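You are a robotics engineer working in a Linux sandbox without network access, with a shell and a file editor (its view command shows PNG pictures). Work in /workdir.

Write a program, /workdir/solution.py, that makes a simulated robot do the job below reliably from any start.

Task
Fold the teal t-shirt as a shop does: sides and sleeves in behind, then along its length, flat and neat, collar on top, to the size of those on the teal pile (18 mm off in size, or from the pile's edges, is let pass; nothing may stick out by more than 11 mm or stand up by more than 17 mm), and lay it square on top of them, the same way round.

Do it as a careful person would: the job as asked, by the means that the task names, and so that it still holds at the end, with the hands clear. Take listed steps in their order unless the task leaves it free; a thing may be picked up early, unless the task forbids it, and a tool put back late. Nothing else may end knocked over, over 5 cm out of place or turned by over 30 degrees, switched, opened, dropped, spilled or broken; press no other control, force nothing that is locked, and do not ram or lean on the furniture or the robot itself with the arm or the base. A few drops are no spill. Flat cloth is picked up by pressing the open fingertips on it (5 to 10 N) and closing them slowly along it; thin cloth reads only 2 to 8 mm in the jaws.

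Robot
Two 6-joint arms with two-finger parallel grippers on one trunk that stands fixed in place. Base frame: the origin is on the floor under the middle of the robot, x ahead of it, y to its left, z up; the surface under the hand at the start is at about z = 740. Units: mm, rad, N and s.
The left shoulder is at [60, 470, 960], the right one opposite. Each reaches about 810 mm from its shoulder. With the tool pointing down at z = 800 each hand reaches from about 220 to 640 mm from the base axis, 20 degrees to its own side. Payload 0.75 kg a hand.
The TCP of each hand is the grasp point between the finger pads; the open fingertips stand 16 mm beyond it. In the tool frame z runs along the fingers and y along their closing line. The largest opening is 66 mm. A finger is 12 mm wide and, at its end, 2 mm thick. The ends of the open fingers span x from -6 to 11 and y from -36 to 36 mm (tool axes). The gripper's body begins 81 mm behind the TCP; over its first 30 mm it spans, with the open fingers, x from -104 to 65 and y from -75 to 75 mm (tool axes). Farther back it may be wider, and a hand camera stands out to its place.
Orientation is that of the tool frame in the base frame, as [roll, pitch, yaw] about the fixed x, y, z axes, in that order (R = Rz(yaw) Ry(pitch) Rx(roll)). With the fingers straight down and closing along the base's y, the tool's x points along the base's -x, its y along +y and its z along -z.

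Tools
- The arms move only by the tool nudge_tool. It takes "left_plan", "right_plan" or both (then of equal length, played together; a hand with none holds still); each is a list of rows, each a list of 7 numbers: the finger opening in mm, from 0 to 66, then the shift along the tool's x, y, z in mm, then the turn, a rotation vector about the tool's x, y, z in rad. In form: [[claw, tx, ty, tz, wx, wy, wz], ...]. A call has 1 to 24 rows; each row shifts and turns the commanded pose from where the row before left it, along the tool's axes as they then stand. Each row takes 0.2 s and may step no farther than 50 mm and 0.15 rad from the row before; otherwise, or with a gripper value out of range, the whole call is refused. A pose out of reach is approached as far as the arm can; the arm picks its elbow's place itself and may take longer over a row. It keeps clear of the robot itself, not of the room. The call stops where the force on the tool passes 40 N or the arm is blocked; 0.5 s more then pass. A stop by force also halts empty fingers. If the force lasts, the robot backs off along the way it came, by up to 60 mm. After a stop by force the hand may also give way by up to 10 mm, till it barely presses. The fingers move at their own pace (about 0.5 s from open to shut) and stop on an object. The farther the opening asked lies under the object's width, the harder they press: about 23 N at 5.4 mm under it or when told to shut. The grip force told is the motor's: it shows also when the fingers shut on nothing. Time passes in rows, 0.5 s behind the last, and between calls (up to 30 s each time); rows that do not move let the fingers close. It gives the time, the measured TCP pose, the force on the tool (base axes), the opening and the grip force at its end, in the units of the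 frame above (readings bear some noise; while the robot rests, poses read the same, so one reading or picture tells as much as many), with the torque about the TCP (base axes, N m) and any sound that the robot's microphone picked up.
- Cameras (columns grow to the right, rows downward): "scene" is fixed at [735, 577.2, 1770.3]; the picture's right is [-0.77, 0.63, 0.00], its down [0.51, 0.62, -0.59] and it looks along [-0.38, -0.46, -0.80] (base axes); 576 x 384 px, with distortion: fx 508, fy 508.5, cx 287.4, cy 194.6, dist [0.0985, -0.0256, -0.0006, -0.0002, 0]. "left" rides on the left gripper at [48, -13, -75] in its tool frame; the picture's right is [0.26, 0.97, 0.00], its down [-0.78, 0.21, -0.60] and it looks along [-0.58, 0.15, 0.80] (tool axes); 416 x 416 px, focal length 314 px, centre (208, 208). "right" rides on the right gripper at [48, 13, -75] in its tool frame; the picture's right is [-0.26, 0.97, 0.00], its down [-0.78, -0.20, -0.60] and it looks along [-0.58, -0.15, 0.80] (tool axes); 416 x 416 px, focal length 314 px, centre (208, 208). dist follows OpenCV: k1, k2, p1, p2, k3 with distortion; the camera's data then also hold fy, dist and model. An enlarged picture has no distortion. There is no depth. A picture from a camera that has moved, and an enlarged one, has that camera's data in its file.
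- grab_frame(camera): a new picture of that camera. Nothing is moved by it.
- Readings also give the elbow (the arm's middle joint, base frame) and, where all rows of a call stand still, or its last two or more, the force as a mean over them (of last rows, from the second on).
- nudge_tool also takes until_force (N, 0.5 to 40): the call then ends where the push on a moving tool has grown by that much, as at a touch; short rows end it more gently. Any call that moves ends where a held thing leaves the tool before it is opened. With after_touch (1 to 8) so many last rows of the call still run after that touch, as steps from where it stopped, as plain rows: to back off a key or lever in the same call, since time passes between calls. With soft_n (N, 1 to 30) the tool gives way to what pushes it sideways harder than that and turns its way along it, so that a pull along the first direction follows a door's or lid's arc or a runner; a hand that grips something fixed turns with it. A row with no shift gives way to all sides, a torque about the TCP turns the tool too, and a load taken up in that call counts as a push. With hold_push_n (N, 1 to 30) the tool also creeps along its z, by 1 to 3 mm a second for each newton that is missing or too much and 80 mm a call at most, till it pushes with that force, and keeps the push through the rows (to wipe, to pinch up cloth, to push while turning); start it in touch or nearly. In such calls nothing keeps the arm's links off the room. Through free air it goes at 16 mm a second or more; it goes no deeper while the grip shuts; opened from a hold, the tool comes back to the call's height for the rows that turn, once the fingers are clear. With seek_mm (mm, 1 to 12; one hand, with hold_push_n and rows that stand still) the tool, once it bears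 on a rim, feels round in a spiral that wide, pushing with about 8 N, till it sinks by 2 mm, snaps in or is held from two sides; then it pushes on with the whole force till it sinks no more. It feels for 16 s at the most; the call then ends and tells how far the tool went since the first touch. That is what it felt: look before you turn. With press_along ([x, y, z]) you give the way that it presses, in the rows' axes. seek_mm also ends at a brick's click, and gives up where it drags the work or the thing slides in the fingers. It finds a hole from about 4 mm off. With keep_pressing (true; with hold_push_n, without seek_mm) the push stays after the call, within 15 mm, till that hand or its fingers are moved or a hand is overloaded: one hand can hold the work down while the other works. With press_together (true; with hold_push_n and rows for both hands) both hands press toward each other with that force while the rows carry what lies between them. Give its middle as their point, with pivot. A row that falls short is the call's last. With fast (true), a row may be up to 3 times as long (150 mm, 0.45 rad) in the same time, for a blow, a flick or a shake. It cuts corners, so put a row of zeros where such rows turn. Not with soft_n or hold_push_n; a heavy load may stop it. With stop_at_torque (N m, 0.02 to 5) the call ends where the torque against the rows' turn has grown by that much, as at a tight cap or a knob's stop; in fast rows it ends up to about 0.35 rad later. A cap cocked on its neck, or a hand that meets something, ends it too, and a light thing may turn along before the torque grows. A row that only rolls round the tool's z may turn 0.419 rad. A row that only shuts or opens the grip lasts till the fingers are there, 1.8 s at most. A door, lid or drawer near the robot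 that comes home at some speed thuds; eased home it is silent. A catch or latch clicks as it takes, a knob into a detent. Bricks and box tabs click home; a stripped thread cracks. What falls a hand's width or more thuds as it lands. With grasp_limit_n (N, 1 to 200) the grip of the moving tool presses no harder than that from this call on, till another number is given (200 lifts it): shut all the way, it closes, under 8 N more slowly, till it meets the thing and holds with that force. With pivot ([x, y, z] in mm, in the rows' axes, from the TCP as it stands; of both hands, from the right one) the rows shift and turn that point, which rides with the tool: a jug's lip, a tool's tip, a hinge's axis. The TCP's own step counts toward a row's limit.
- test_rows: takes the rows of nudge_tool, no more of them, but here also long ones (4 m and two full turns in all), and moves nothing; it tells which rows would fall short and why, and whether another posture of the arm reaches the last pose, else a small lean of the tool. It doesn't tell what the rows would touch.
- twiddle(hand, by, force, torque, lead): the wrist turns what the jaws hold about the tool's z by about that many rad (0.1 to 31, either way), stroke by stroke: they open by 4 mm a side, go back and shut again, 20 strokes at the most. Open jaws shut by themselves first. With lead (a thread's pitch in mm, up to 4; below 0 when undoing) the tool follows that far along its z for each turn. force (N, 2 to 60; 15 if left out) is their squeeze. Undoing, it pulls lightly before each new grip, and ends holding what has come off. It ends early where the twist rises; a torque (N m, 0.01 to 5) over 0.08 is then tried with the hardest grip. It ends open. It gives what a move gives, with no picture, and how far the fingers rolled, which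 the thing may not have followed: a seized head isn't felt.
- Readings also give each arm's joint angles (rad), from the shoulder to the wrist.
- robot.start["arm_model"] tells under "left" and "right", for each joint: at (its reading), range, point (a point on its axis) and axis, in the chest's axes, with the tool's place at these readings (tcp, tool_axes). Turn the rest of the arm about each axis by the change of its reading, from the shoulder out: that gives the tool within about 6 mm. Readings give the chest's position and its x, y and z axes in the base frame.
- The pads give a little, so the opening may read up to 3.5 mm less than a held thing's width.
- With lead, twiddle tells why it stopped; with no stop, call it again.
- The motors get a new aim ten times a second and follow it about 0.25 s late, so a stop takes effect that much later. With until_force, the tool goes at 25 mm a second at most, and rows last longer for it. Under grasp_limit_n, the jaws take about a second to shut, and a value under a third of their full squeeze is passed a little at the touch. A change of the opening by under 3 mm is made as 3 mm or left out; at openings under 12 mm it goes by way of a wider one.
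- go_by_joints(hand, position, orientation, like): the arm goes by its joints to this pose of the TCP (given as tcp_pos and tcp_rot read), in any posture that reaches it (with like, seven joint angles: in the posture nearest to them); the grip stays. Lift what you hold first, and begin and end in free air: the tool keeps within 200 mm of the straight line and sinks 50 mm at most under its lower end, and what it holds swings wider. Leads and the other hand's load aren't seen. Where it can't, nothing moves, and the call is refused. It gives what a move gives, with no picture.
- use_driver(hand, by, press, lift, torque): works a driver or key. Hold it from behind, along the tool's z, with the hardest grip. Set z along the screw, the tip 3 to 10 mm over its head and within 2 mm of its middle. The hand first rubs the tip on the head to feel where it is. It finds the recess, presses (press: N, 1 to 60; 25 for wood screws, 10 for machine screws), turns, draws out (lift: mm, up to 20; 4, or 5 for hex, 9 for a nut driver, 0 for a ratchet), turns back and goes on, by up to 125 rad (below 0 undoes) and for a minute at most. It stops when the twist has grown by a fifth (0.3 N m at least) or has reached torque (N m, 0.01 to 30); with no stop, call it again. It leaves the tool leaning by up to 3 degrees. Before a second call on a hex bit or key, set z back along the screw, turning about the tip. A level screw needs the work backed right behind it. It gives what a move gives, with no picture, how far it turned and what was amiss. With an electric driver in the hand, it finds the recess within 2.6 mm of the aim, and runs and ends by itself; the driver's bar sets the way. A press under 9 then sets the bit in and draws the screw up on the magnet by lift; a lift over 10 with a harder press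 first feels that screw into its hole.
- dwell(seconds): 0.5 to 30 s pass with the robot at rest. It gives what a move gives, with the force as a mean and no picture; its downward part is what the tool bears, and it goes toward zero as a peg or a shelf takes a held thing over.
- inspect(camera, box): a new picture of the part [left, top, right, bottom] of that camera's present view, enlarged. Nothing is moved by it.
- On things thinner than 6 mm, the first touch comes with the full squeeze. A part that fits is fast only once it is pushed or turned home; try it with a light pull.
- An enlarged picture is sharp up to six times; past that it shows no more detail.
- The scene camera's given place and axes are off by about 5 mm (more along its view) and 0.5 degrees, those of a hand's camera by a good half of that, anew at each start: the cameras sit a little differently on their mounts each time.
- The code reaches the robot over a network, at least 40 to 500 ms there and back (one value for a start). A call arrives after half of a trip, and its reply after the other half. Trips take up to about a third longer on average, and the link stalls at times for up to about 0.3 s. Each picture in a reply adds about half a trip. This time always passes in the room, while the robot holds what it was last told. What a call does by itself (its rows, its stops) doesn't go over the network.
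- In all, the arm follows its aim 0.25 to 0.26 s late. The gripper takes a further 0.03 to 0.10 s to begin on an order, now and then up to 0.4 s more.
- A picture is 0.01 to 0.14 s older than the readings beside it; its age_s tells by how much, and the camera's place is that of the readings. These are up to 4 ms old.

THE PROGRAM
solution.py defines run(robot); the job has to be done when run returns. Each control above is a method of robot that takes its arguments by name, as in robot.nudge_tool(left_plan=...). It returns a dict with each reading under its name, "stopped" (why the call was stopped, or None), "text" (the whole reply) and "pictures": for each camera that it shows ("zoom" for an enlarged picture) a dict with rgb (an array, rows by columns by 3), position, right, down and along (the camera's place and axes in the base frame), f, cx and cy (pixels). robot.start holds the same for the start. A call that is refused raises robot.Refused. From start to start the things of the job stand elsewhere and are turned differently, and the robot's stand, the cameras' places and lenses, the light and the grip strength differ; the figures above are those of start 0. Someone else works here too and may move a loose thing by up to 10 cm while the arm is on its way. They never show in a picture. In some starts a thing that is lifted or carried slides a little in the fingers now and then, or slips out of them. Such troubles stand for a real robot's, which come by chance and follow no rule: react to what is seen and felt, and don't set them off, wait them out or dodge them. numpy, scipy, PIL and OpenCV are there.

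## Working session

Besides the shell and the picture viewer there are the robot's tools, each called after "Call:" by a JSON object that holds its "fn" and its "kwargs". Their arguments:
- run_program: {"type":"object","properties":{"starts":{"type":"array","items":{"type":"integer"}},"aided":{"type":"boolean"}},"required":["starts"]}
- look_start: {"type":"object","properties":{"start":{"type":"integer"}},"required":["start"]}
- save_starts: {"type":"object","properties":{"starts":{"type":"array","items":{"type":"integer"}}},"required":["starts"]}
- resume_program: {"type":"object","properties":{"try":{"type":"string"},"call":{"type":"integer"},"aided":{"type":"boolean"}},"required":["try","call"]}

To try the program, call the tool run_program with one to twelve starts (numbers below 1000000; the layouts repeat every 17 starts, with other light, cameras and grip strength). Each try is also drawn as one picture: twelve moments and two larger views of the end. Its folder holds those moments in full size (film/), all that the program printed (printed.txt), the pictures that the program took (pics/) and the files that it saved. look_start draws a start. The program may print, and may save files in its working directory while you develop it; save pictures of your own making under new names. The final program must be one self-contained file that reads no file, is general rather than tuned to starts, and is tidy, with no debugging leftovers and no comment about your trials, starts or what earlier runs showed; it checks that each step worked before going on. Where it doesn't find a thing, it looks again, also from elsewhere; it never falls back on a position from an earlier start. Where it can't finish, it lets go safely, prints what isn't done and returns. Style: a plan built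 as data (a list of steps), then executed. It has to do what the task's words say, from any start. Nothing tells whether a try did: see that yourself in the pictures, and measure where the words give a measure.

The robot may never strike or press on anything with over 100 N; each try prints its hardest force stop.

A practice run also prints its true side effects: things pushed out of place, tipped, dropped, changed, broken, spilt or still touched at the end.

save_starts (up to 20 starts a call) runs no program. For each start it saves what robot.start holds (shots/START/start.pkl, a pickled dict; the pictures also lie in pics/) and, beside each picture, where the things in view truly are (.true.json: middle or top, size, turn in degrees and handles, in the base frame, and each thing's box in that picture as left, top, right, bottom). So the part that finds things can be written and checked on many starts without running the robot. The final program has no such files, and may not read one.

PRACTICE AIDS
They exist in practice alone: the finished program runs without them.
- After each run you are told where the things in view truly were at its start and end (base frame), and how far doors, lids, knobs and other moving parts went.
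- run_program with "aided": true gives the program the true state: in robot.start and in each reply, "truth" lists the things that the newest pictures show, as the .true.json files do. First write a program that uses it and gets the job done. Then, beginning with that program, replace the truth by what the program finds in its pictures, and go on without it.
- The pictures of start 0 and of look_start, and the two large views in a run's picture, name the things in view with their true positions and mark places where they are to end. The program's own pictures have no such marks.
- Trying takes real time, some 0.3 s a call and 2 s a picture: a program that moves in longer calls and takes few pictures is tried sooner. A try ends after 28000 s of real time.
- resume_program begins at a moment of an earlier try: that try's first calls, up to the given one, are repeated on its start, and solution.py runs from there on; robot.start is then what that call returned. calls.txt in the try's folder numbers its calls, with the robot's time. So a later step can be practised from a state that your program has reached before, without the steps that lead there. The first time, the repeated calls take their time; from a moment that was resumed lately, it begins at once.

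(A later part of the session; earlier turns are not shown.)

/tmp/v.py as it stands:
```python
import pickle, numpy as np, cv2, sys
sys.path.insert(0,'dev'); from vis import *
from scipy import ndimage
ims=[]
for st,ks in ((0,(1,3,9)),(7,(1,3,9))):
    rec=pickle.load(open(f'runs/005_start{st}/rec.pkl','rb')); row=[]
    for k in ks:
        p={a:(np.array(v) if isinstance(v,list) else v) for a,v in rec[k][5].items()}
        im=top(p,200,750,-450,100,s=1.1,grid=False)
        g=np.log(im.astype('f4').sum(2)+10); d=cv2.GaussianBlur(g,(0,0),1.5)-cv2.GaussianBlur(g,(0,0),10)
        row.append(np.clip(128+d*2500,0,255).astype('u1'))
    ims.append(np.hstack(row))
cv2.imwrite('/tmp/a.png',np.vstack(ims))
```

View /tmp/a.png

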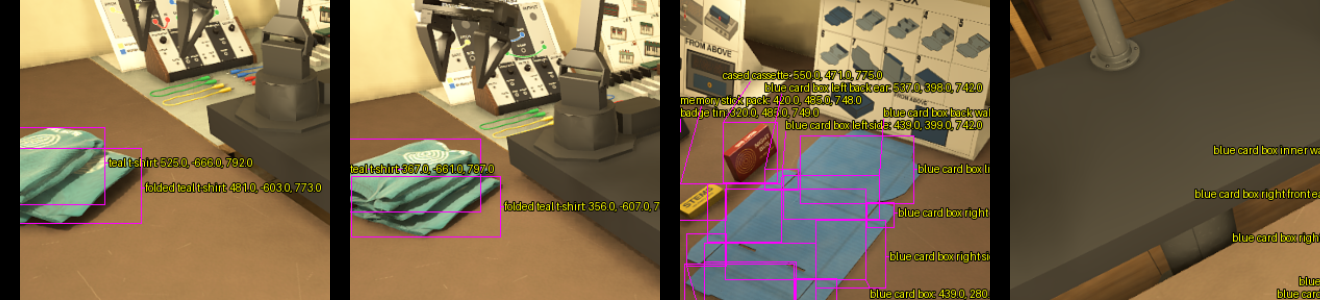

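```bash
cd /workdir; cat m3.sh; wc -l d3/*.py; cat d3/a.py d3/c.py
```

```text
#!/bin/bash
cd /workdir; ./mk.sh d3/a.py d3/b.py d3/dev.py d3/v.py d3/c.py d3/d.py d3/e.py
   209 d3/a.py
   240 d3/b.py
   184 d3/c.py
   110 d3/d.py
    68 d3/dev.py
   413 d3/e.py
  1205 d3/sol018.py
  1227 d3/sol019.py
     3 d3/v.py
  3659 total
"""Folds the teal t-shirt as a shop does and lays it on the teal pile.

The hands spread the shirt face up, tuck each side in behind, and fold the strip along its length as they lay it
on the pile. The pile lies beyond the left hand's reach, so the right hand slides it near and back again.
"""
import numpy as np
import cv2
from scipy import ndimage, optimize
from scipy.spatial.transform import Rotation


class Trouble(Exception):
    """A step did not have its effect."""


def expect(condition, otherwise):
    if not condition:
        raise Trouble(otherwise)


# ---------------------------------------------------------------- the arms' geometry

HANDS = ('left', 'right')
SIDE = {'left': 1, 'right': -1}
OTHER = {'left': 'right', 'right': 'left'}
UP = np.array([0., 0., 1.])
TABLE, TRUNK_FRONT, TRUNK_TOP = 740., 172., 830.
SHOULDER = {'left': np.array([60., 470., 960.]), 'right': np.array([60., -470., 960.])}
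UPPER_ARM, FOREARM, WRIST, BEND = 305.85, 300., 199.7, 0.196
LIMITS = np.array([[-2.95, 2.95], [-1.7, 1.19], [0.57, 3.], [-2.3, 2.3], [0.15, 2.1], [-2.9, 2.9]])
FINGERTIP, OPEN = 16., 66.
GRIPPER_BODY = np.array([[x, s * y, z] for x, y, z in ((-104, 35, -81), (70, 35, -70), (20, 70, -81), (-20, 70, -81))
                         for s in (1, -1)], float)
CAMERA = {'left': (np.array([48., -13., -75.]), np.array([[.26, .97, 0.], [-.78, .21, -.6], [-.58, .15, .8]]).T),
          'right': (np.array([48., 13., -75.]), np.array([[-.26, .97, 0.], [-.78, -.2, -.6], [-.58, -.15, .8]]).T)}


def unit(v):
    v = np.asarray(v, float)
    return v / max(np.linalg.norm(v), 1e-9)


def way(angle):
    return np.array([np.cos(angle), np.sin(angle)])


def angle_of(v):
    return float(np.arctan2(v[1], v[0]))


def across(v):
    return np.array([-v[1], v[0]])


def wrap(angle):
    return (angle + np.pi) % (2 * np.pi) - np.pi


def spin(v, angle):
    c, s = np.cos(angle), np.sin(angle)
    return np.stack([v[..., 0] * c - v[..., 1] * s, v[..., 0] * s + v[..., 1] * c], -1)


def turn(vector):
    return Rotation.from_rotvec(vector).as_matrix()


def at(xy, height):
    return np.array([xy[0], xy[1], TABLE + height])


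def azimuth(hand, p):
    return angle_of(np.asarray(p[:2]) - SHOULDER[hand][:2])


def pose(p, lean=(0., 0.), yaw=0.):
    """A tool pose as six numbers: its place, the way its fingers lean from straight down, and its yaw."""
    return np.array([*p, *lean, yaw], float)


def shift(xy=(0., 0.), rise=0.):
    return pose([*xy, rise])


def axes(q):
    return turn([q[4], -q[3], 0.]) @ turn([0., 0., q[5]]) @ np.diag([-1., 1., -1.])


def fingertips(q):
    return q[:3] + FINGERTIP * axes(q)[:, 2]


def pose_of(hand, p, rot):
    z = rot[:, 2]
    lean = unit(z[:2]) * np.arccos(np.clip(-z[2], -1, 1))
    y = turn([lean[1], -lean[0], 0.]).T @ rot[:, 1]
    ahead = azimuth(hand, p - WRIST * z)
    return pose(p, lean, ahead + wrap(angle_of(y) - np.pi / 2 - ahead))


def joints(hand, q):
    """The arm's joint angles at a pose, or None beyond its reach."""
    rot = axes(q)
    w = q[:3] - rot[:, 2] * WRIST - SHOULDER[hand]
    d = np.linalg.norm(w)
    if not 60 < d < UPPER_ARM + FOREARM - 0.5:
        return None
    rise = np.arctan2(w[2], np.hypot(w[0], w[1]))
    upper = rise + np.arccos((UPPER_ARM ** 2 + d * d - FOREARM ** 2) / (2 * UPPER_ARM * d))
    fore = rise - np.arccos((FOREARM ** 2 + d * d - UPPER_ARM ** 2) / (2 * FOREARM * d))
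    m = (turn([0., 0., angle_of(w)]) @ turn([0., -fore, 0.])).T @ rot @ np.array([[0, 0, -1.], [0, 1, 0], [1, 0, 0]])
    wrist = np.arctan2(m[1, 0], -m[2, 0]), np.arccos(np.clip(m[0, 0], -1, 1)), np.arctan2(m[0, 1], m[0, 2])
    return np.array([angle_of(w), np.pi / 2 - upper - BEND, upper + BEND - fore, *wrist])


def tool_at(shoulder, j):
    """The TCP's place and axes at these joint angles; takes one posture or many."""
    base, upper, fore = j[..., 0], j[..., 1] + BEND, j[..., 1] + j[..., 2] - np.pi / 2
    out = UPPER_ARM * np.sin(upper) + FOREARM * np.cos(fore)
    wrist = np.stack([out * np.cos(base), out * np.sin(base), UPPER_ARM * np.cos(upper) - FOREARM * np.sin(fore)], -1)
    rot = (Rotation.from_euler('ZY', np.stack([base, fore], -1)) * Rotation.from_euler('XYX', j[..., 3:])).as_matrix()
    rot = rot @ np.array([[0, 0, 1.], [0, 1, 0], [-1, 0, 0]])
    return shoulder + wrist + WRIST * rot[..., 2], rot


def with_offsets(hand, q, offsets):
    """The pose that the tool has if the joints stand off by these angles."""
    j = joints(hand, q)
    if j is None:
        return q
    moved = pose_of(hand, *tool_at(SHOULDER[hand], j + offsets))
    moved[5] = q[5] + wrap(moved[5] - q[5])
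    return moved


def reaches(hand, q):
    """Whether the arm gets to a pose within its joints' ranges and with the gripper clear of the trunk."""
    j, body = joints(hand, q), q[:3] + GRIPPER_BODY @ axes(q).T
    room = np.hypot(np.maximum(body[:, 0] - TRUNK_FRONT, 0), np.maximum(body[:, 2] - TRUNK_TOP, 0)).min()
    return j is not None and (LIMITS[:, 0] < j).all() and (j < LIMITS[:, 1]).all() and room > 12


def leaning_out(hand, xy, posed):
    """The first pose that the arm reaches as the lean that is added to it grows outward, or else the nearest."""
    outward, tried = way(azimuth(hand, xy)), []
    for extra in np.arange(0., 2.2, 0.02):
        q = posed(extra * outward)
        j = joints(hand, q)
        if j is not None and j[1] < LIMITS[1, 1] and j[2] > LIMITS[2, 0] and j[4] < LIMITS[4, 1]:
            return q
        tried.append(q)
    return min(tried, key=lambda q: np.linalg.norm(q[:3] - WRIST * axes(q)[:, 2] - SHOULDER[hand]))


def within_reach(hand, q):
    return leaning_out(hand, q, lambda extra: pose(q[:3], q[3:5] + extra, q[5]))


def tipped(xy, height, yaw, lean):
    """The pose with the fingertips at this place."""
    q = pose(at(xy, height), lean, yaw)
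    return q - pose(FINGERTIP * axes(q)[:, 2])


def fingers_at(hand, xy, height, yaw, lean=(0., 0.)):
    """The pose with the fingertips at this place, leaning outward as far as the arm needs."""
    return leaning_out(hand, xy, lambda extra: tipped(xy, height, yaw, lean + extra))


def aloft(hand, p, yaw=None):
    """An easy pose for the hand at a place in free air."""
    ahead = azimuth(hand, p)
    return pose(p, 0.4 * way(ahead), ahead if yaw is None else yaw)


def parked(hand):
    return aloft(hand, [360, SIDE[hand] * 330, 1060])


def looking(hand, eye, target, down=None):
    """The pose that puts a hand's camera at eye, looking at a place on the table, the picture's bottom toward down."""
    eye = np.asarray(eye, float)
    along = unit(at(target, 0) - eye)
    down = np.append(way(SIDE[hand] * np.pi / 2 if down is None else down), 0.)
    down = unit(down - along * (down @ along))
    u, _, v = np.linalg.svd(CAMERA[hand][1])
    rot = np.column_stack([np.cross(down, along), down, along]) @ (u @ v).T
    return pose_of(hand, eye - rot @ CAMERA[hand][0], rot)


def looking_down(hand, xy):
    """The pose with the camera straight over a place, which then shows between the fingers."""
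    ahead = azimuth(hand, xy) - 0.15 * SIDE[hand]
    return looking(hand, [*xy, 1270.], xy + 135 * way(ahead), ahead + np.pi)


def pinch_pose(hand, xy, yaws, height=0., least_lean=0., most_turn=1.3):
    """Level fingertips at xy, as near to one of the yaws and as upright as reach allows; None if there is no such pose."""
    ahead = azimuth(hand, xy)
    for off in (o for o in (0, .1, -.1, .2, -.2, .3, -.3, .45, -.45, .6, -.6, .9, -.9, 1.2, -1.2) if abs(o) <= most_turn):
        for tilt in np.arange(least_lean, 0.9, 0.05):
            for yaw in (ahead + wrap(y + off - ahead) for y in yaws):
                for lean in (tilt, -tilt) if tilt < 0.56 and not least_lean else (tilt,):
                    q = tipped(xy, height, yaw, lean * way(yaw))
                    if reaches(hand, q + shift(rise=40)) and reaches(hand, q + shift(rise=-12)):
                        return q
    return None


# ---------------------------------------------------------------- moving

CLOSING = (1, 1, 1, 0.7, 0.35, 0)
STRIDE = np.array([50, 50, 50, 0.22, 0.22, 0.1])


def twist(a, b):
    return 20 * Rotation.from_matrix(axes(a).T @ axes(a + (b - a) / 20)).magnitude()


def apart(a, b):
    return np.linalg.norm((a - b)[:3]) + 200 * Rotation.from_matrix(axes(a).T @ axes(b)).magnitude()


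def rows_needed(legs, step, angle):
    return 1 + int(max(max(np.linalg.norm((b - a)[:3]) / step, twist(a, b) / angle) for a, b in legs.values()))


def path(*stations):
    """Turns a list of poses for both hands into a list for each hand."""
    return {h: [station[h] for station in stations] for h in stations[0]}


class Arms:
    """Moves the hands along true poses in the base frame, and looks through their cameras."""

    def __init__(self, robot):
        self.robot, self.reading, self.calibration = robot, robot.start, Calibration()
        self.command = {h: self.read(h) for h in HANDS}
        self.gap = dict.fromkeys(HANDS, OPEN)

    def read(self, hand):
        rot = Rotation.from_euler('xyz', self.reading[hand + '_tcp_rot']).as_matrix()
        return pose_of(hand, np.array(self.reading[hand + '_tcp_pos'], float), rot)

    def where(self, hand):
        return with_offsets(hand, self.read(hand), self.calibration.offsets(hand))

    def aim(self, hand, rise=0.):
        return with_offsets(hand, self.command[hand], self.calibration.offsets(hand)) + shift(rise=rise)

    def command_for(self, hand, q):
        return with_offsets(hand, within_reach(hand, q), -self.calibration.offsets(hand))

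    def holds(self, hand, least=0.5):
        return self.gap[hand] == 0 and least < self.reading[hand + '_finger_gap'] < 22

    def catch_up(self, hand):
        """Where a row falls short, the robot's command stays behind the one that is kept here."""
        lag = (self.read(hand) - self.command[hand])[:3]
        self.command[hand][:3] += lag - np.clip(lag, -9, 9)

    def view(self, hand):
        view = View(hand, self.robot.grab_frame(camera=hand)['pictures'][hand], self.read(hand))
        self.calibration.correct([view])
        self.catch_up(hand)
        keep_view(view)  # DEV
        return view

    def look(self, **poses):
        self.move(gaps=dict.fromkeys(poses, OPEN), **poses)
        return [self.view(h) for h in poses]

    def play(self, tracks, **options):
        """Plays equally long lists of (commanded pose, gap), one for each hand named."""
        count, done, short = len(next(iter(tracks.values()))), 0, 0
        while done < count:
            size, plans = min(24, count - done), {}
            for hand, track in tracks.items():
                before, rows = self.command[hand], []
                for q, gap in track[done:done + size]:
                    rot = axes(before)
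                    rows.append([float(v) for v in (gap, *(rot.T @ (q - before)[:3]),
                                                    *Rotation.from_matrix(rot.T @ axes(q)).as_rotvec())])
                    before = q
                plans[hand + '_plan'] = rows
            try:
                self.reading = self.robot.nudge_tool(**plans, **options)
            except self.robot.Refused as refusal:
                raise Trouble(f'a move was refused: {refusal}')
            off = [max(apart(self.read(h), track[done + k][0]) for h, track in tracks.items()) for k in range(size)]
            last = size - 1 if off[-1] < 60 else int(np.argmin(off))
            for hand, track in tracks.items():
                self.command[hand], self.gap[hand] = track[done + last][0].copy(), track[done + last][1]
                if f'{hand} hand out of reach' in self.reading['text'] and done + last + 1 == count:
                    self.catch_up(hand)
            note_move(self, tracks, off[-1])  # DEV
            short += off[-1] >= 60
            if self.reading['stopped'] or short > 2:
                self.command.update({h: self.read(h) for h in tracks})
                raise Trouble(self.reading['stopped'] or 'a hand fell short of its aim')
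            done += last + 1

    def move(self, step=45., gaps=None, rest=0, **paths):
        """Takes the hands together through lists of poses; the fingers go to gaps as they set off."""
        gaps = {h: (gaps or {}).get(h, self.gap[h]) for h in paths}
        paths = {h: [self.aim(h)] + list(np.atleast_2d(p)) for h, p in paths.items()}
        tracks = {h: [(self.command[h], gaps[h])] for h in paths}
        for leg in range(len(next(iter(paths.values()))) - 1):
            ends = {h: (p[leg], p[leg + 1]) for h, p in paths.items()}
            count = rows_needed(ends, step, 0.125)
            for k in range(1, count + 1):
                pairs = {h: (tracks[h][-1][0], self.command_for(h, a + (b - a) * k / count)) for h, (a, b) in ends.items()}
                parts = rows_needed(pairs, 49, 0.142)
                for hand, (a, b) in pairs.items():
                    tracks[hand] += [(a + (b - a) * i / parts, gaps[hand]) for i in range(1, parts + 1)]
        self.play({h: track[1:] + track[-1:] * rest for h, track in tracks.items()})

    def carry(self, step=45., rest=0, **paths):
        """A move in which the hands that are shut must keep their cloth."""
        self.move(step, rest=rest, **paths)
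        expect(all(self.holds(h) for h in HANDS if self.gap[h] == 0), 'the cloth slipped out of a hand')

    def lags(self, **goals):
        """What the soft joints leave between the hands and their goals."""
        return {h: pose(np.clip((self.aim(h) - self.where(h))[:3], -30, 30)) for h in goals}

    def settle(self, **goals):
        self.move(**{h: goals[h] + lag for h, lag in self.lags(**goals).items()})

    def pinch(self, width, push, **poses):
        """Presses the open fingertips on the cloth under the poses and closes them along it."""
        wanted = poses  # DEV
        poses = {h: q - shift(3.5 * way(azimuth(h, q)) + 5.5 * q[3:5]) for h, q in poses.items()}
        self.move(gaps=dict.fromkeys(poses, width), **{h: [q + shift(rise=75), q + shift(rise=18)] for h, q in poses.items()})
        if max(np.linalg.norm((q - self.where(h))[:3]) for h, q in poses.items()) > 42:
            self.settle(**{h: q + shift(rise=18) for h, q in poses.items()})
        goals = {h: self.command[h] + pose(np.clip((q - self.where(h))[:3] + 3 * UP, [-20, -20, -38], 20)) for h, q in poses.items()}
        down = unit(sum(axes(goal).T @ -UP for goal in goals.values()))
        try:
            self.play({h: [(goal, width * share) for share in CLOSING] for h, goal in goals.items()},
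                      hold_push_n=push, press_along=[float(v) for v in down])
            shut = all(self.reading[h + '_finger_gap'] < 22 for h in poses)
        except Trouble:
            shut = False
        if not shut:
            log('   RECLOSE')  # DEV
            self.play({h: [(self.command[h] - shift(rise=8), 0.)] * 3 for h in poses})
        for hand in poses:
            self.command[hand][2] = self.read(hand)[2] - 10
            log('   pinch miss', hand, (fingertips(self.where(hand)) - fingertips(wanted[hand])).round(1), 'gap', self.reading[hand + '_finger_gap'])  # DEV

    def grasp(self, width, poses, deeper, push=7., least=1.5):
        """Pinches, and again a little deeper with each hand that has got too little."""
        for _ in range(3):
            self.pinch(width, push, **poses)
            poses = {h: q + shift(deeper[h]) for h, q in poses.items() if not self.holds(h, least)}
            if not poses:
                return
        expect(all(self.holds(h) for h in poses), 'the fingers did not get the cloth')

    def release(self, hands, gap, wipe=(0., 0.), rise=130.):
        """Opens the fingers while they wipe that way, then lifts them off the cloth."""
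        try:
            ends = {h: self.command_for(h, self.aim(h) + shift(wipe)) - self.command[h] for h in hands}
            self.play({h: [(self.command[h] + np.clip(ends[h], -STRIDE, STRIDE) * gone, gap * share)
                           for gone, share in ((.25, .35), (.6, .7), (.9, 1), (1, 1))] for h in hands})
        except Trouble as trouble:
            print('while letting go:', trouble)
        self.move(gaps=dict.fromkeys(hands, gap), **{h: [self.aim(h, 40), self.aim(h, rise)] for h in hands})


class Pair:
    """Both hands with cloth between them, placed as one; the heading is the way from the right hand to the left."""

    def __init__(self, arms):
        self.start = {h: arms.where(h) for h in HANDS}
        left, right = (fingertips(self.start[h])[:2] for h in HANDS)
        self.middle, self.span = (left + right) / 2, np.linalg.norm(left - right)
        self.heading = np.pi / 2 + wrap(angle_of(left - right) - np.pi / 2)
        log('PAIR', self.middle.round(1), round(self.span, 1), round(self.heading, 3))  # DEV

    def __call__(self, middle, heading, height, forward=0., inward=(0., 0.), keep=0., slack=0.):
        """The fingers lean forward and inward by so much, and keep this share of the slant that they pinched with."""
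        line, poses = way(heading), {}
        for (hand, side), toward in zip(SIDE.items(), inward):
            start = self.start[hand]
            square = np.pi * np.round((start[5] - self.heading) / np.pi)
            yaw = heading + square + keep * (start[5] - self.heading - square)
            lean = -forward * across(line) - side * toward * line + keep * spin(start[3:5], heading - self.heading)
            poses[hand] = fingers_at(hand, middle + side * line * (self.span - slack) / 2, height, yaw, lean)
        return poses
```

```bash
cd /workdir; cat d3/d.py d3/v.py d3/dev.py
```

```text
# ---------------------------------------------------------------- sliding the pile

PILE_HALF = np.array([121., 107.])
PILE_TOP, PILE_GYRATION = 41., 88.
PUSH_HEIGHT, PUSH_LEAN = 12., 0.3


def footprint(place, margin):
    """The map's cells under the pile when it has this place (x, y, turn)."""
    return (np.abs(spin(MAP - place[:2], -place[2])) < PILE_HALF + margin).all(2)


def beyond(v):
    return np.maximum(v, 0)


def grid(*ranges):
    return np.stack(np.meshgrid(*ranges, indexing='ij'), -1).reshape(-1, len(ranges))


def fit_pile(cloth, near, turns, margin):
    """The place at which the pile's tapering shape lies best along the cloth's outline, and how well: 1 if all round."""
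    offsets = CELL * (np.moveaxis(np.indices((191, 191)), 0, -1) - 95.)
    window = np.ix_(*(np.flatnonzero(np.abs(line - at_) < 320) for line, at_ in ((MAP[:, 0, 0], near[0]), (MAP[0, :, 1], near[1]))))
    scores = []
    for angle in turns:
        along, aside = np.moveaxis(spin(offsets, 0.025 - angle), -1, 0)
        out = np.maximum(np.abs(along) - PILE_HALF[0] + 7, np.abs(aside) - PILE_HALF[1] + 9 - 0.055 * along) - margin
        inner, outer = (np.abs(out - side) < 8 for side in (-8, 8))
        stamp = inner / inner.sum() - outer / outer.sum()
        scores.append(cv2.filter2D(cloth[window].astype(np.float32), -1, stamp, borderType=cv2.BORDER_CONSTANT))
    weights = beyond(np.array(scores) - np.max(scores) + 0.06)
    weights /= weights.sum()
    return np.array([*np.einsum('kij,ijn->n', weights, MAP[window]), weights.sum((1, 2)) @ turns]), np.max(scores)


class Push:
    """The arcs that take the pile from places to others when the right fingertips push on one of its faces."""

    def __init__(self, start, end, fence):
        start, end = np.broadcast_arrays(np.atleast_2d(start), np.atleast_2d(end))
        change = end - start
        turned = change[:, 2]
        self.travel = np.hypot(change[:, 0], change[:, 1]) / np.sinc(turned / 2 / np.pi) + 1e-6
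        heading = np.arctan2(change[:, 1], change[:, 0]) - turned / 2 - start[:, 2]
        face = np.round(heading / (np.pi / 2)).astype(int)
        skew, depth, breadth = heading - face * np.pi / 2, PILE_HALF[face % 2], PILE_HALF[1 - face % 2]
        ideal_spot = (-turned / self.travel * PILE_GYRATION ** 2 - depth * np.sin(skew)) / np.cos(skew)
        spot = np.clip(ideal_spot, 52 - breadth, breadth - 52)
        share = np.linspace(0, 1, 13)[:, None]
        chord = self.travel * share * np.sinc(turned * share / 2 / np.pi)
        course = start[:, 2] + heading + turned * share / 2
        self.places = start + np.stack([chord * np.cos(course), chord * np.sin(course), turned * share], -1)
        self.facing = self.places[..., 2] + face * np.pi / 2
        self.tips = self.places[..., :2] + spin(np.stack([-depth - 6, spot], -1), self.facing)
        slip = self.travel * (0.25 * np.abs(skew) + beyond(np.abs(skew) - 0.15))
        self.cost = (0.02 * self.travel + 1.5 * slip + 60 * beyond(np.abs(skew) - 0.35) + 8 * (spot / 60) ** 2
                     + 0.8 * beyond(np.abs(ideal_spot - spot) - 12) + 2 * self.clash(*fence))

    def clash(self, post, outward):
        """By how much the hand leaves its reach, or it or the pile meets the trunk or crosses the fence."""
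        ahead = np.stack([np.cos(self.facing), np.sin(self.facing)], -1)
        wrist = np.linalg.norm(self.tips - 50 * ahead - SHOULDER['right'][:2], axis=-1)
        hand = (beyond(wrist - 595) + beyond(230 - wrist) + beyond((self.tips - post) @ outward + 25)
                + beyond(TRUNK_FRONT + 105 + 40 * beyond(ahead[..., 0]) - self.tips[..., 0]))
        corners = self.places[:, :, None, :2] + spin(PILE_HALF * grid((1, -1), (1, -1)), self.places[..., 2:])
        pile = (beyond(TRUNK_FRONT + 45 - corners[..., 0]) + beyond((corners - post) @ outward)).max(2)
        return hand.max(0) + beyond(pile - pile[0]).max(0)


def off_goal(places, goal, weights):
    change = np.atleast_2d(places) - goal
    return np.linalg.norm(np.column_stack([spin(change[:, :2], -goal[2]), change[:, 2]]) * weights, axis=1)


def next_push(place, goal, weights, fence):
    """The best push: to a place near the goal, or to one from which a second push gets there."""
    near = goal + grid(np.arange(-24, 25, 4), np.arange(-24, 25, 4), np.arange(-.25, .26, .025))
    via = grid(np.arange(320, 581, 10), np.arange(-760, -160, 20), np.arange(-.9, .91, .06))
    second = Push(via, goal, fence)
    costs = np.append(0.5 * Push(place, near, fence).cost + 1.5 * off_goal(near, goal, weights),
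                      0.3 * Push(place, via, fence).cost + 0.5 * second.cost + 0.015 * second.travel + 14)
    return Push(place, np.vstack([near, via])[costs.argmin()], fence), costs.min()


def push_pile(arms, push):
    """Pushes low on the bottom shirt, stretch by stretch, with the height put right before each."""
    facing, tips = push.facing[:, 0], push.tips[:, 0]
    ahead = azimuth('right', tips[6])
    yaw = facing - facing[6] + ahead + wrap(facing[6] - ahead)

    def pushing(k, back=0., height=PUSH_HEIGHT):
        return fingers_at('right', tips[k] - back * way(facing[k]), height, yaw[k], PUSH_LEAN * way(facing[k]))

    if max(abs(yaw[k] - azimuth('right', pushing(k, 28)[:3] - WRIST * axes(pushing(k, 28))[:, 2])) for k in (0, 6, 12)) > 2.8:
        yaw -= np.pi * np.sign(yaw[6] - ahead)
    try:
        arms.move(gaps={'right': OPEN}, right=[pushing(0, 40, 170), pushing(0, 28, 26)], left=[parked('left')] * 2)
        arms.settle(right=pushing(0, 28))
        stations, height = range(0, 13, 1 if push.travel[0] > 240 else 2 if push.travel[0] > 120 else 4), PUSH_HEIGHT
        for stretch in np.array_split(stations, 1 + int(push.travel[0] / 110)):
            if arms.reading['right_ft_force'][2] > 5:
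                height = min(height + 4, PUSH_HEIGHT + 8)
            lag = arms.lags(right=None)['right'] * [0.7, 0.7, 0.7, 0, 0, 0]
            arms.move(step=30, right=[pushing(k, 0., height) + lag for k in stretch])
        arms.settle(right=pushing(12, 0., height))
    except Trouble as trouble:
        print('while sliding the pile:', trouble)
    back = -way(facing[-1])
    arms.move(right=[arms.aim('right', 6) + shift(25 * back), arms.aim('right', 140) + shift(35 * back)])
ORDER=[0,1,2,4,5,6,7,9,11,13,15,16]
def variant(n):
    return dict(sw=40.,halves=((104,99),(107,102),(103,103))[n%3],wipe1=16,lean1=(0.,-.15)[n//3%2],short=(3,-3)[n//6],apex=142,wipe2=24,px=388,pa=.22,lw=48.,half=(48,58)[n%2],loff=(.25,.1)[n//2%2],lpush=9.,slack=1,sym=1.,peel=120,hang=236,flean=.35,plow=17,lgap=44.,lwipe=20,chest=243)
import pickle
V={}; KEPT_VIEWS=[]; COUNT={}
def log(*a):
    with open('log.txt','a') as f:
        with np.printoptions(suppress=True,linewidth=250): print(*a,file=f)
def cell_of(xy): return (np.asarray(xy,float)-CORNER)/CELL
CENTRES=[(481,137),(368,-62),(354,35),(353,-45),(352,-45),(439,-117),(393,-25),(523,88),(456,96),(423,118),(534,77),(432,64),(552,118),(475,42),(473,42),(490,-160),(544,92)]
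def layout(t): return int(np.argmin(np.linalg.norm(np.array(CENTRES)-t['centre'][:2],axis=1)))
def note_move(s,tracks,off):
    r=s.reading
    with np.printoptions(suppress=True,linewidth=250):
        log(' t',r['time_s'],r['stopped'] or '','SHORT' if off>=60 else '',*[f"| {h[0]} {s.where(h)[:3].round(0)} {s.where(h)[3:].round(2)} err {(s.read(h)-s.command[h])[:3].round(0)} F {r[h+'_ft_force']} gap {r[h+'_finger_gap']}" for h in tracks])
    for l in r['text'].split('\n'):
        if 'reach' in l or 'clear' in l or 'short' in l: log('   NOTE',l[:260])
def keep_view(v):
    KEPT_VIEWS.append(v)
    with open('views.pkl','ab') as f: pickle.dump({k:x for k,x in v.__dict__.items() if k not in ('colours','clear')},f)
    log('  view',len(KEPT_VIEWS)-1,v.hand)
def shirt_of(r):
    for t in r.get('truth') or []:
        if t['name']=='teal t-shirt': return t
def tell(robot,cams=('right','left','scene')):
    if 'truth' not in robot.start: return
    for c in cams:
        r=robot.grab_frame(camera=c); t=shirt_of(r)
        for u in r.get('truth') or []:
            if u['name']=='folded teal t-shirt': log('  SLAB',u['centre'],u['yaw'])
        if t: log('  TRUTH',{k:t[k] for k in t if k not in ('name','box','handles')}); return t
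def draw(views,name=None,height=0.,pts=(),polys=(),box=None,zoom=1):
    out=np.zeros(MAP_SHAPE+(3,),'u1'); W=np.zeros(MAP_SHAPE)
    for v in views:
        seen=v.from_above(height)[3]; w=seen/(np.linalg.norm(MAP-v.eye[:2],axis=2)+0.35*(v.eye[2]-TABLE))
        im=cv2.remap(np.ascontiguousarray(v.rgb),v.pixels(MAP,height),None,cv2.INTER_LINEAR); b=w>W; out[b]=im[b]; W[b]=w[b]
    out=cv2.resize(out,None,fx=zoom,fy=zoom,interpolation=cv2.INTER_CUBIC)
    c=lambda p:tuple(int(round((t+.5)*zoom-.5)) for t in cell_of(p[:2])[::-1])
    for x in range(200,900,100):
        for y in range(-800,600,100): cv2.circle(out,c((x,y)),1 if y and x!=400 else 2,(255,255,0),-1)
    for k,p in enumerate(pts): cv2.circle(out,c(p),3,[(255,0,0),(255,0,255),(0,0,255),(255,255,255)][k%4],1)
    for k,P in enumerate(polys): cv2.polylines(out,[np.array([c(p) for p in P],'i4')],True,[(255,0,0),(255,0,255),(0,0,255)][k%3],1)
    if box is not None:
        (i0,j0),(i1,j1)=(np.clip(cell_of(b),0,None).astype(int)*zoom for b in (box[:2],box[2:])); out=out[i0:i1,j0:j1]
    out=np.ascontiguousarray(out[::-1,::-1])
    if name: cv2.imwrite(name,out[...,::-1])
    return out
def numbered(name):
    COUNT[name]=COUNT.get(name,-1)+1; return name+('_%d'%COUNT[name] if COUNT[name] else '')
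def record(job,views,name,middle=0.):
    t=tell(job.arms.robot,(views[-1].hand,)) if name!='m2' else None
    draw(views,numbered(name)+'.png',zoom=2,box=np.array([170,-340+middle,770,340+middle]),pts=[np.array(c[:2]) for c in t['own_corners']+[t['neck']]] if t else [])
def outline_at(p): return [p[:2]+spin(np.array(k)*[122,107.5],p[2]) for k in ((1,1),(1,-1),(-1,-1),(-1,1))]
def record_pile(job,views,size):
    log('PILE',job.pile.round(2),np.round(size,2)); tell(job.arms.robot,('right',))
    draw(views,numbered('p')+'.png',52 if job.on_pile else 36,zoom=2,box=np.array([*(job.pile[:2]-190),*(job.pile[:2]+190)]),polys=[outline_at(job.pile)])
def zoom(robot,name,p,half=(85,70)):
    c=robot.start['pictures']['scene']
    d=np.asarray(p,float)-c['position']; x,y=np.array([d@c['right'],d@c['down']])/(d@c['along'])*c['f']+[c['cx'],c['cy']]
    x,y=np.clip(x,half[0],575-half[0]),np.clip(y,half[1],383-half[1]); r=robot.inspect(camera='scene',box=[int(x-half[0]),int(y-half[1]),int(x+half[0]),int(y+half[1])])
    cv2.imwrite(numbered(name)+'.png',r['pictures']['zoom']['rgb'][...,::-1]); t=shirt_of(r)
    if t: log('  TRUTH',name,{k:t[k] for k in t if k not in ('name','box','handles')})
def record_packet(job,views,place,top,name):
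    draw(views,numbered(name)+'.png',top+14,zoom=3,box=np.array([*(place[:2]-180),*(place[:2]+180)]),polys=[outline_at(place)])
    s=min(Map(views,top+12).pieces(),key=lambda p:np.linalg.norm(p.middle-place[:2])); u=way(place[2]); e=s.emblem()
    log('PACKET',name,place.round(2),'len',s.span(place[:2],u).round(),'edges',*s.edges(place[:2],u,np.arange(-90,91,30)).round(),'emblem',None if e is None else spin(e-place[:2],-place[2]).round())
    zoom(job.arms.robot,name+'z',at(place[:2],top+20),(70,58))
def finish(job):
    log('HOME',job.home,job.pile); tell(job.arms.robot)
def choose_variant(robot):
    L=layout(shirt_of(robot.start)); V.update(variant(ORDER.index(L) if L in ORDER else 0)); log('layout',L,V)
```

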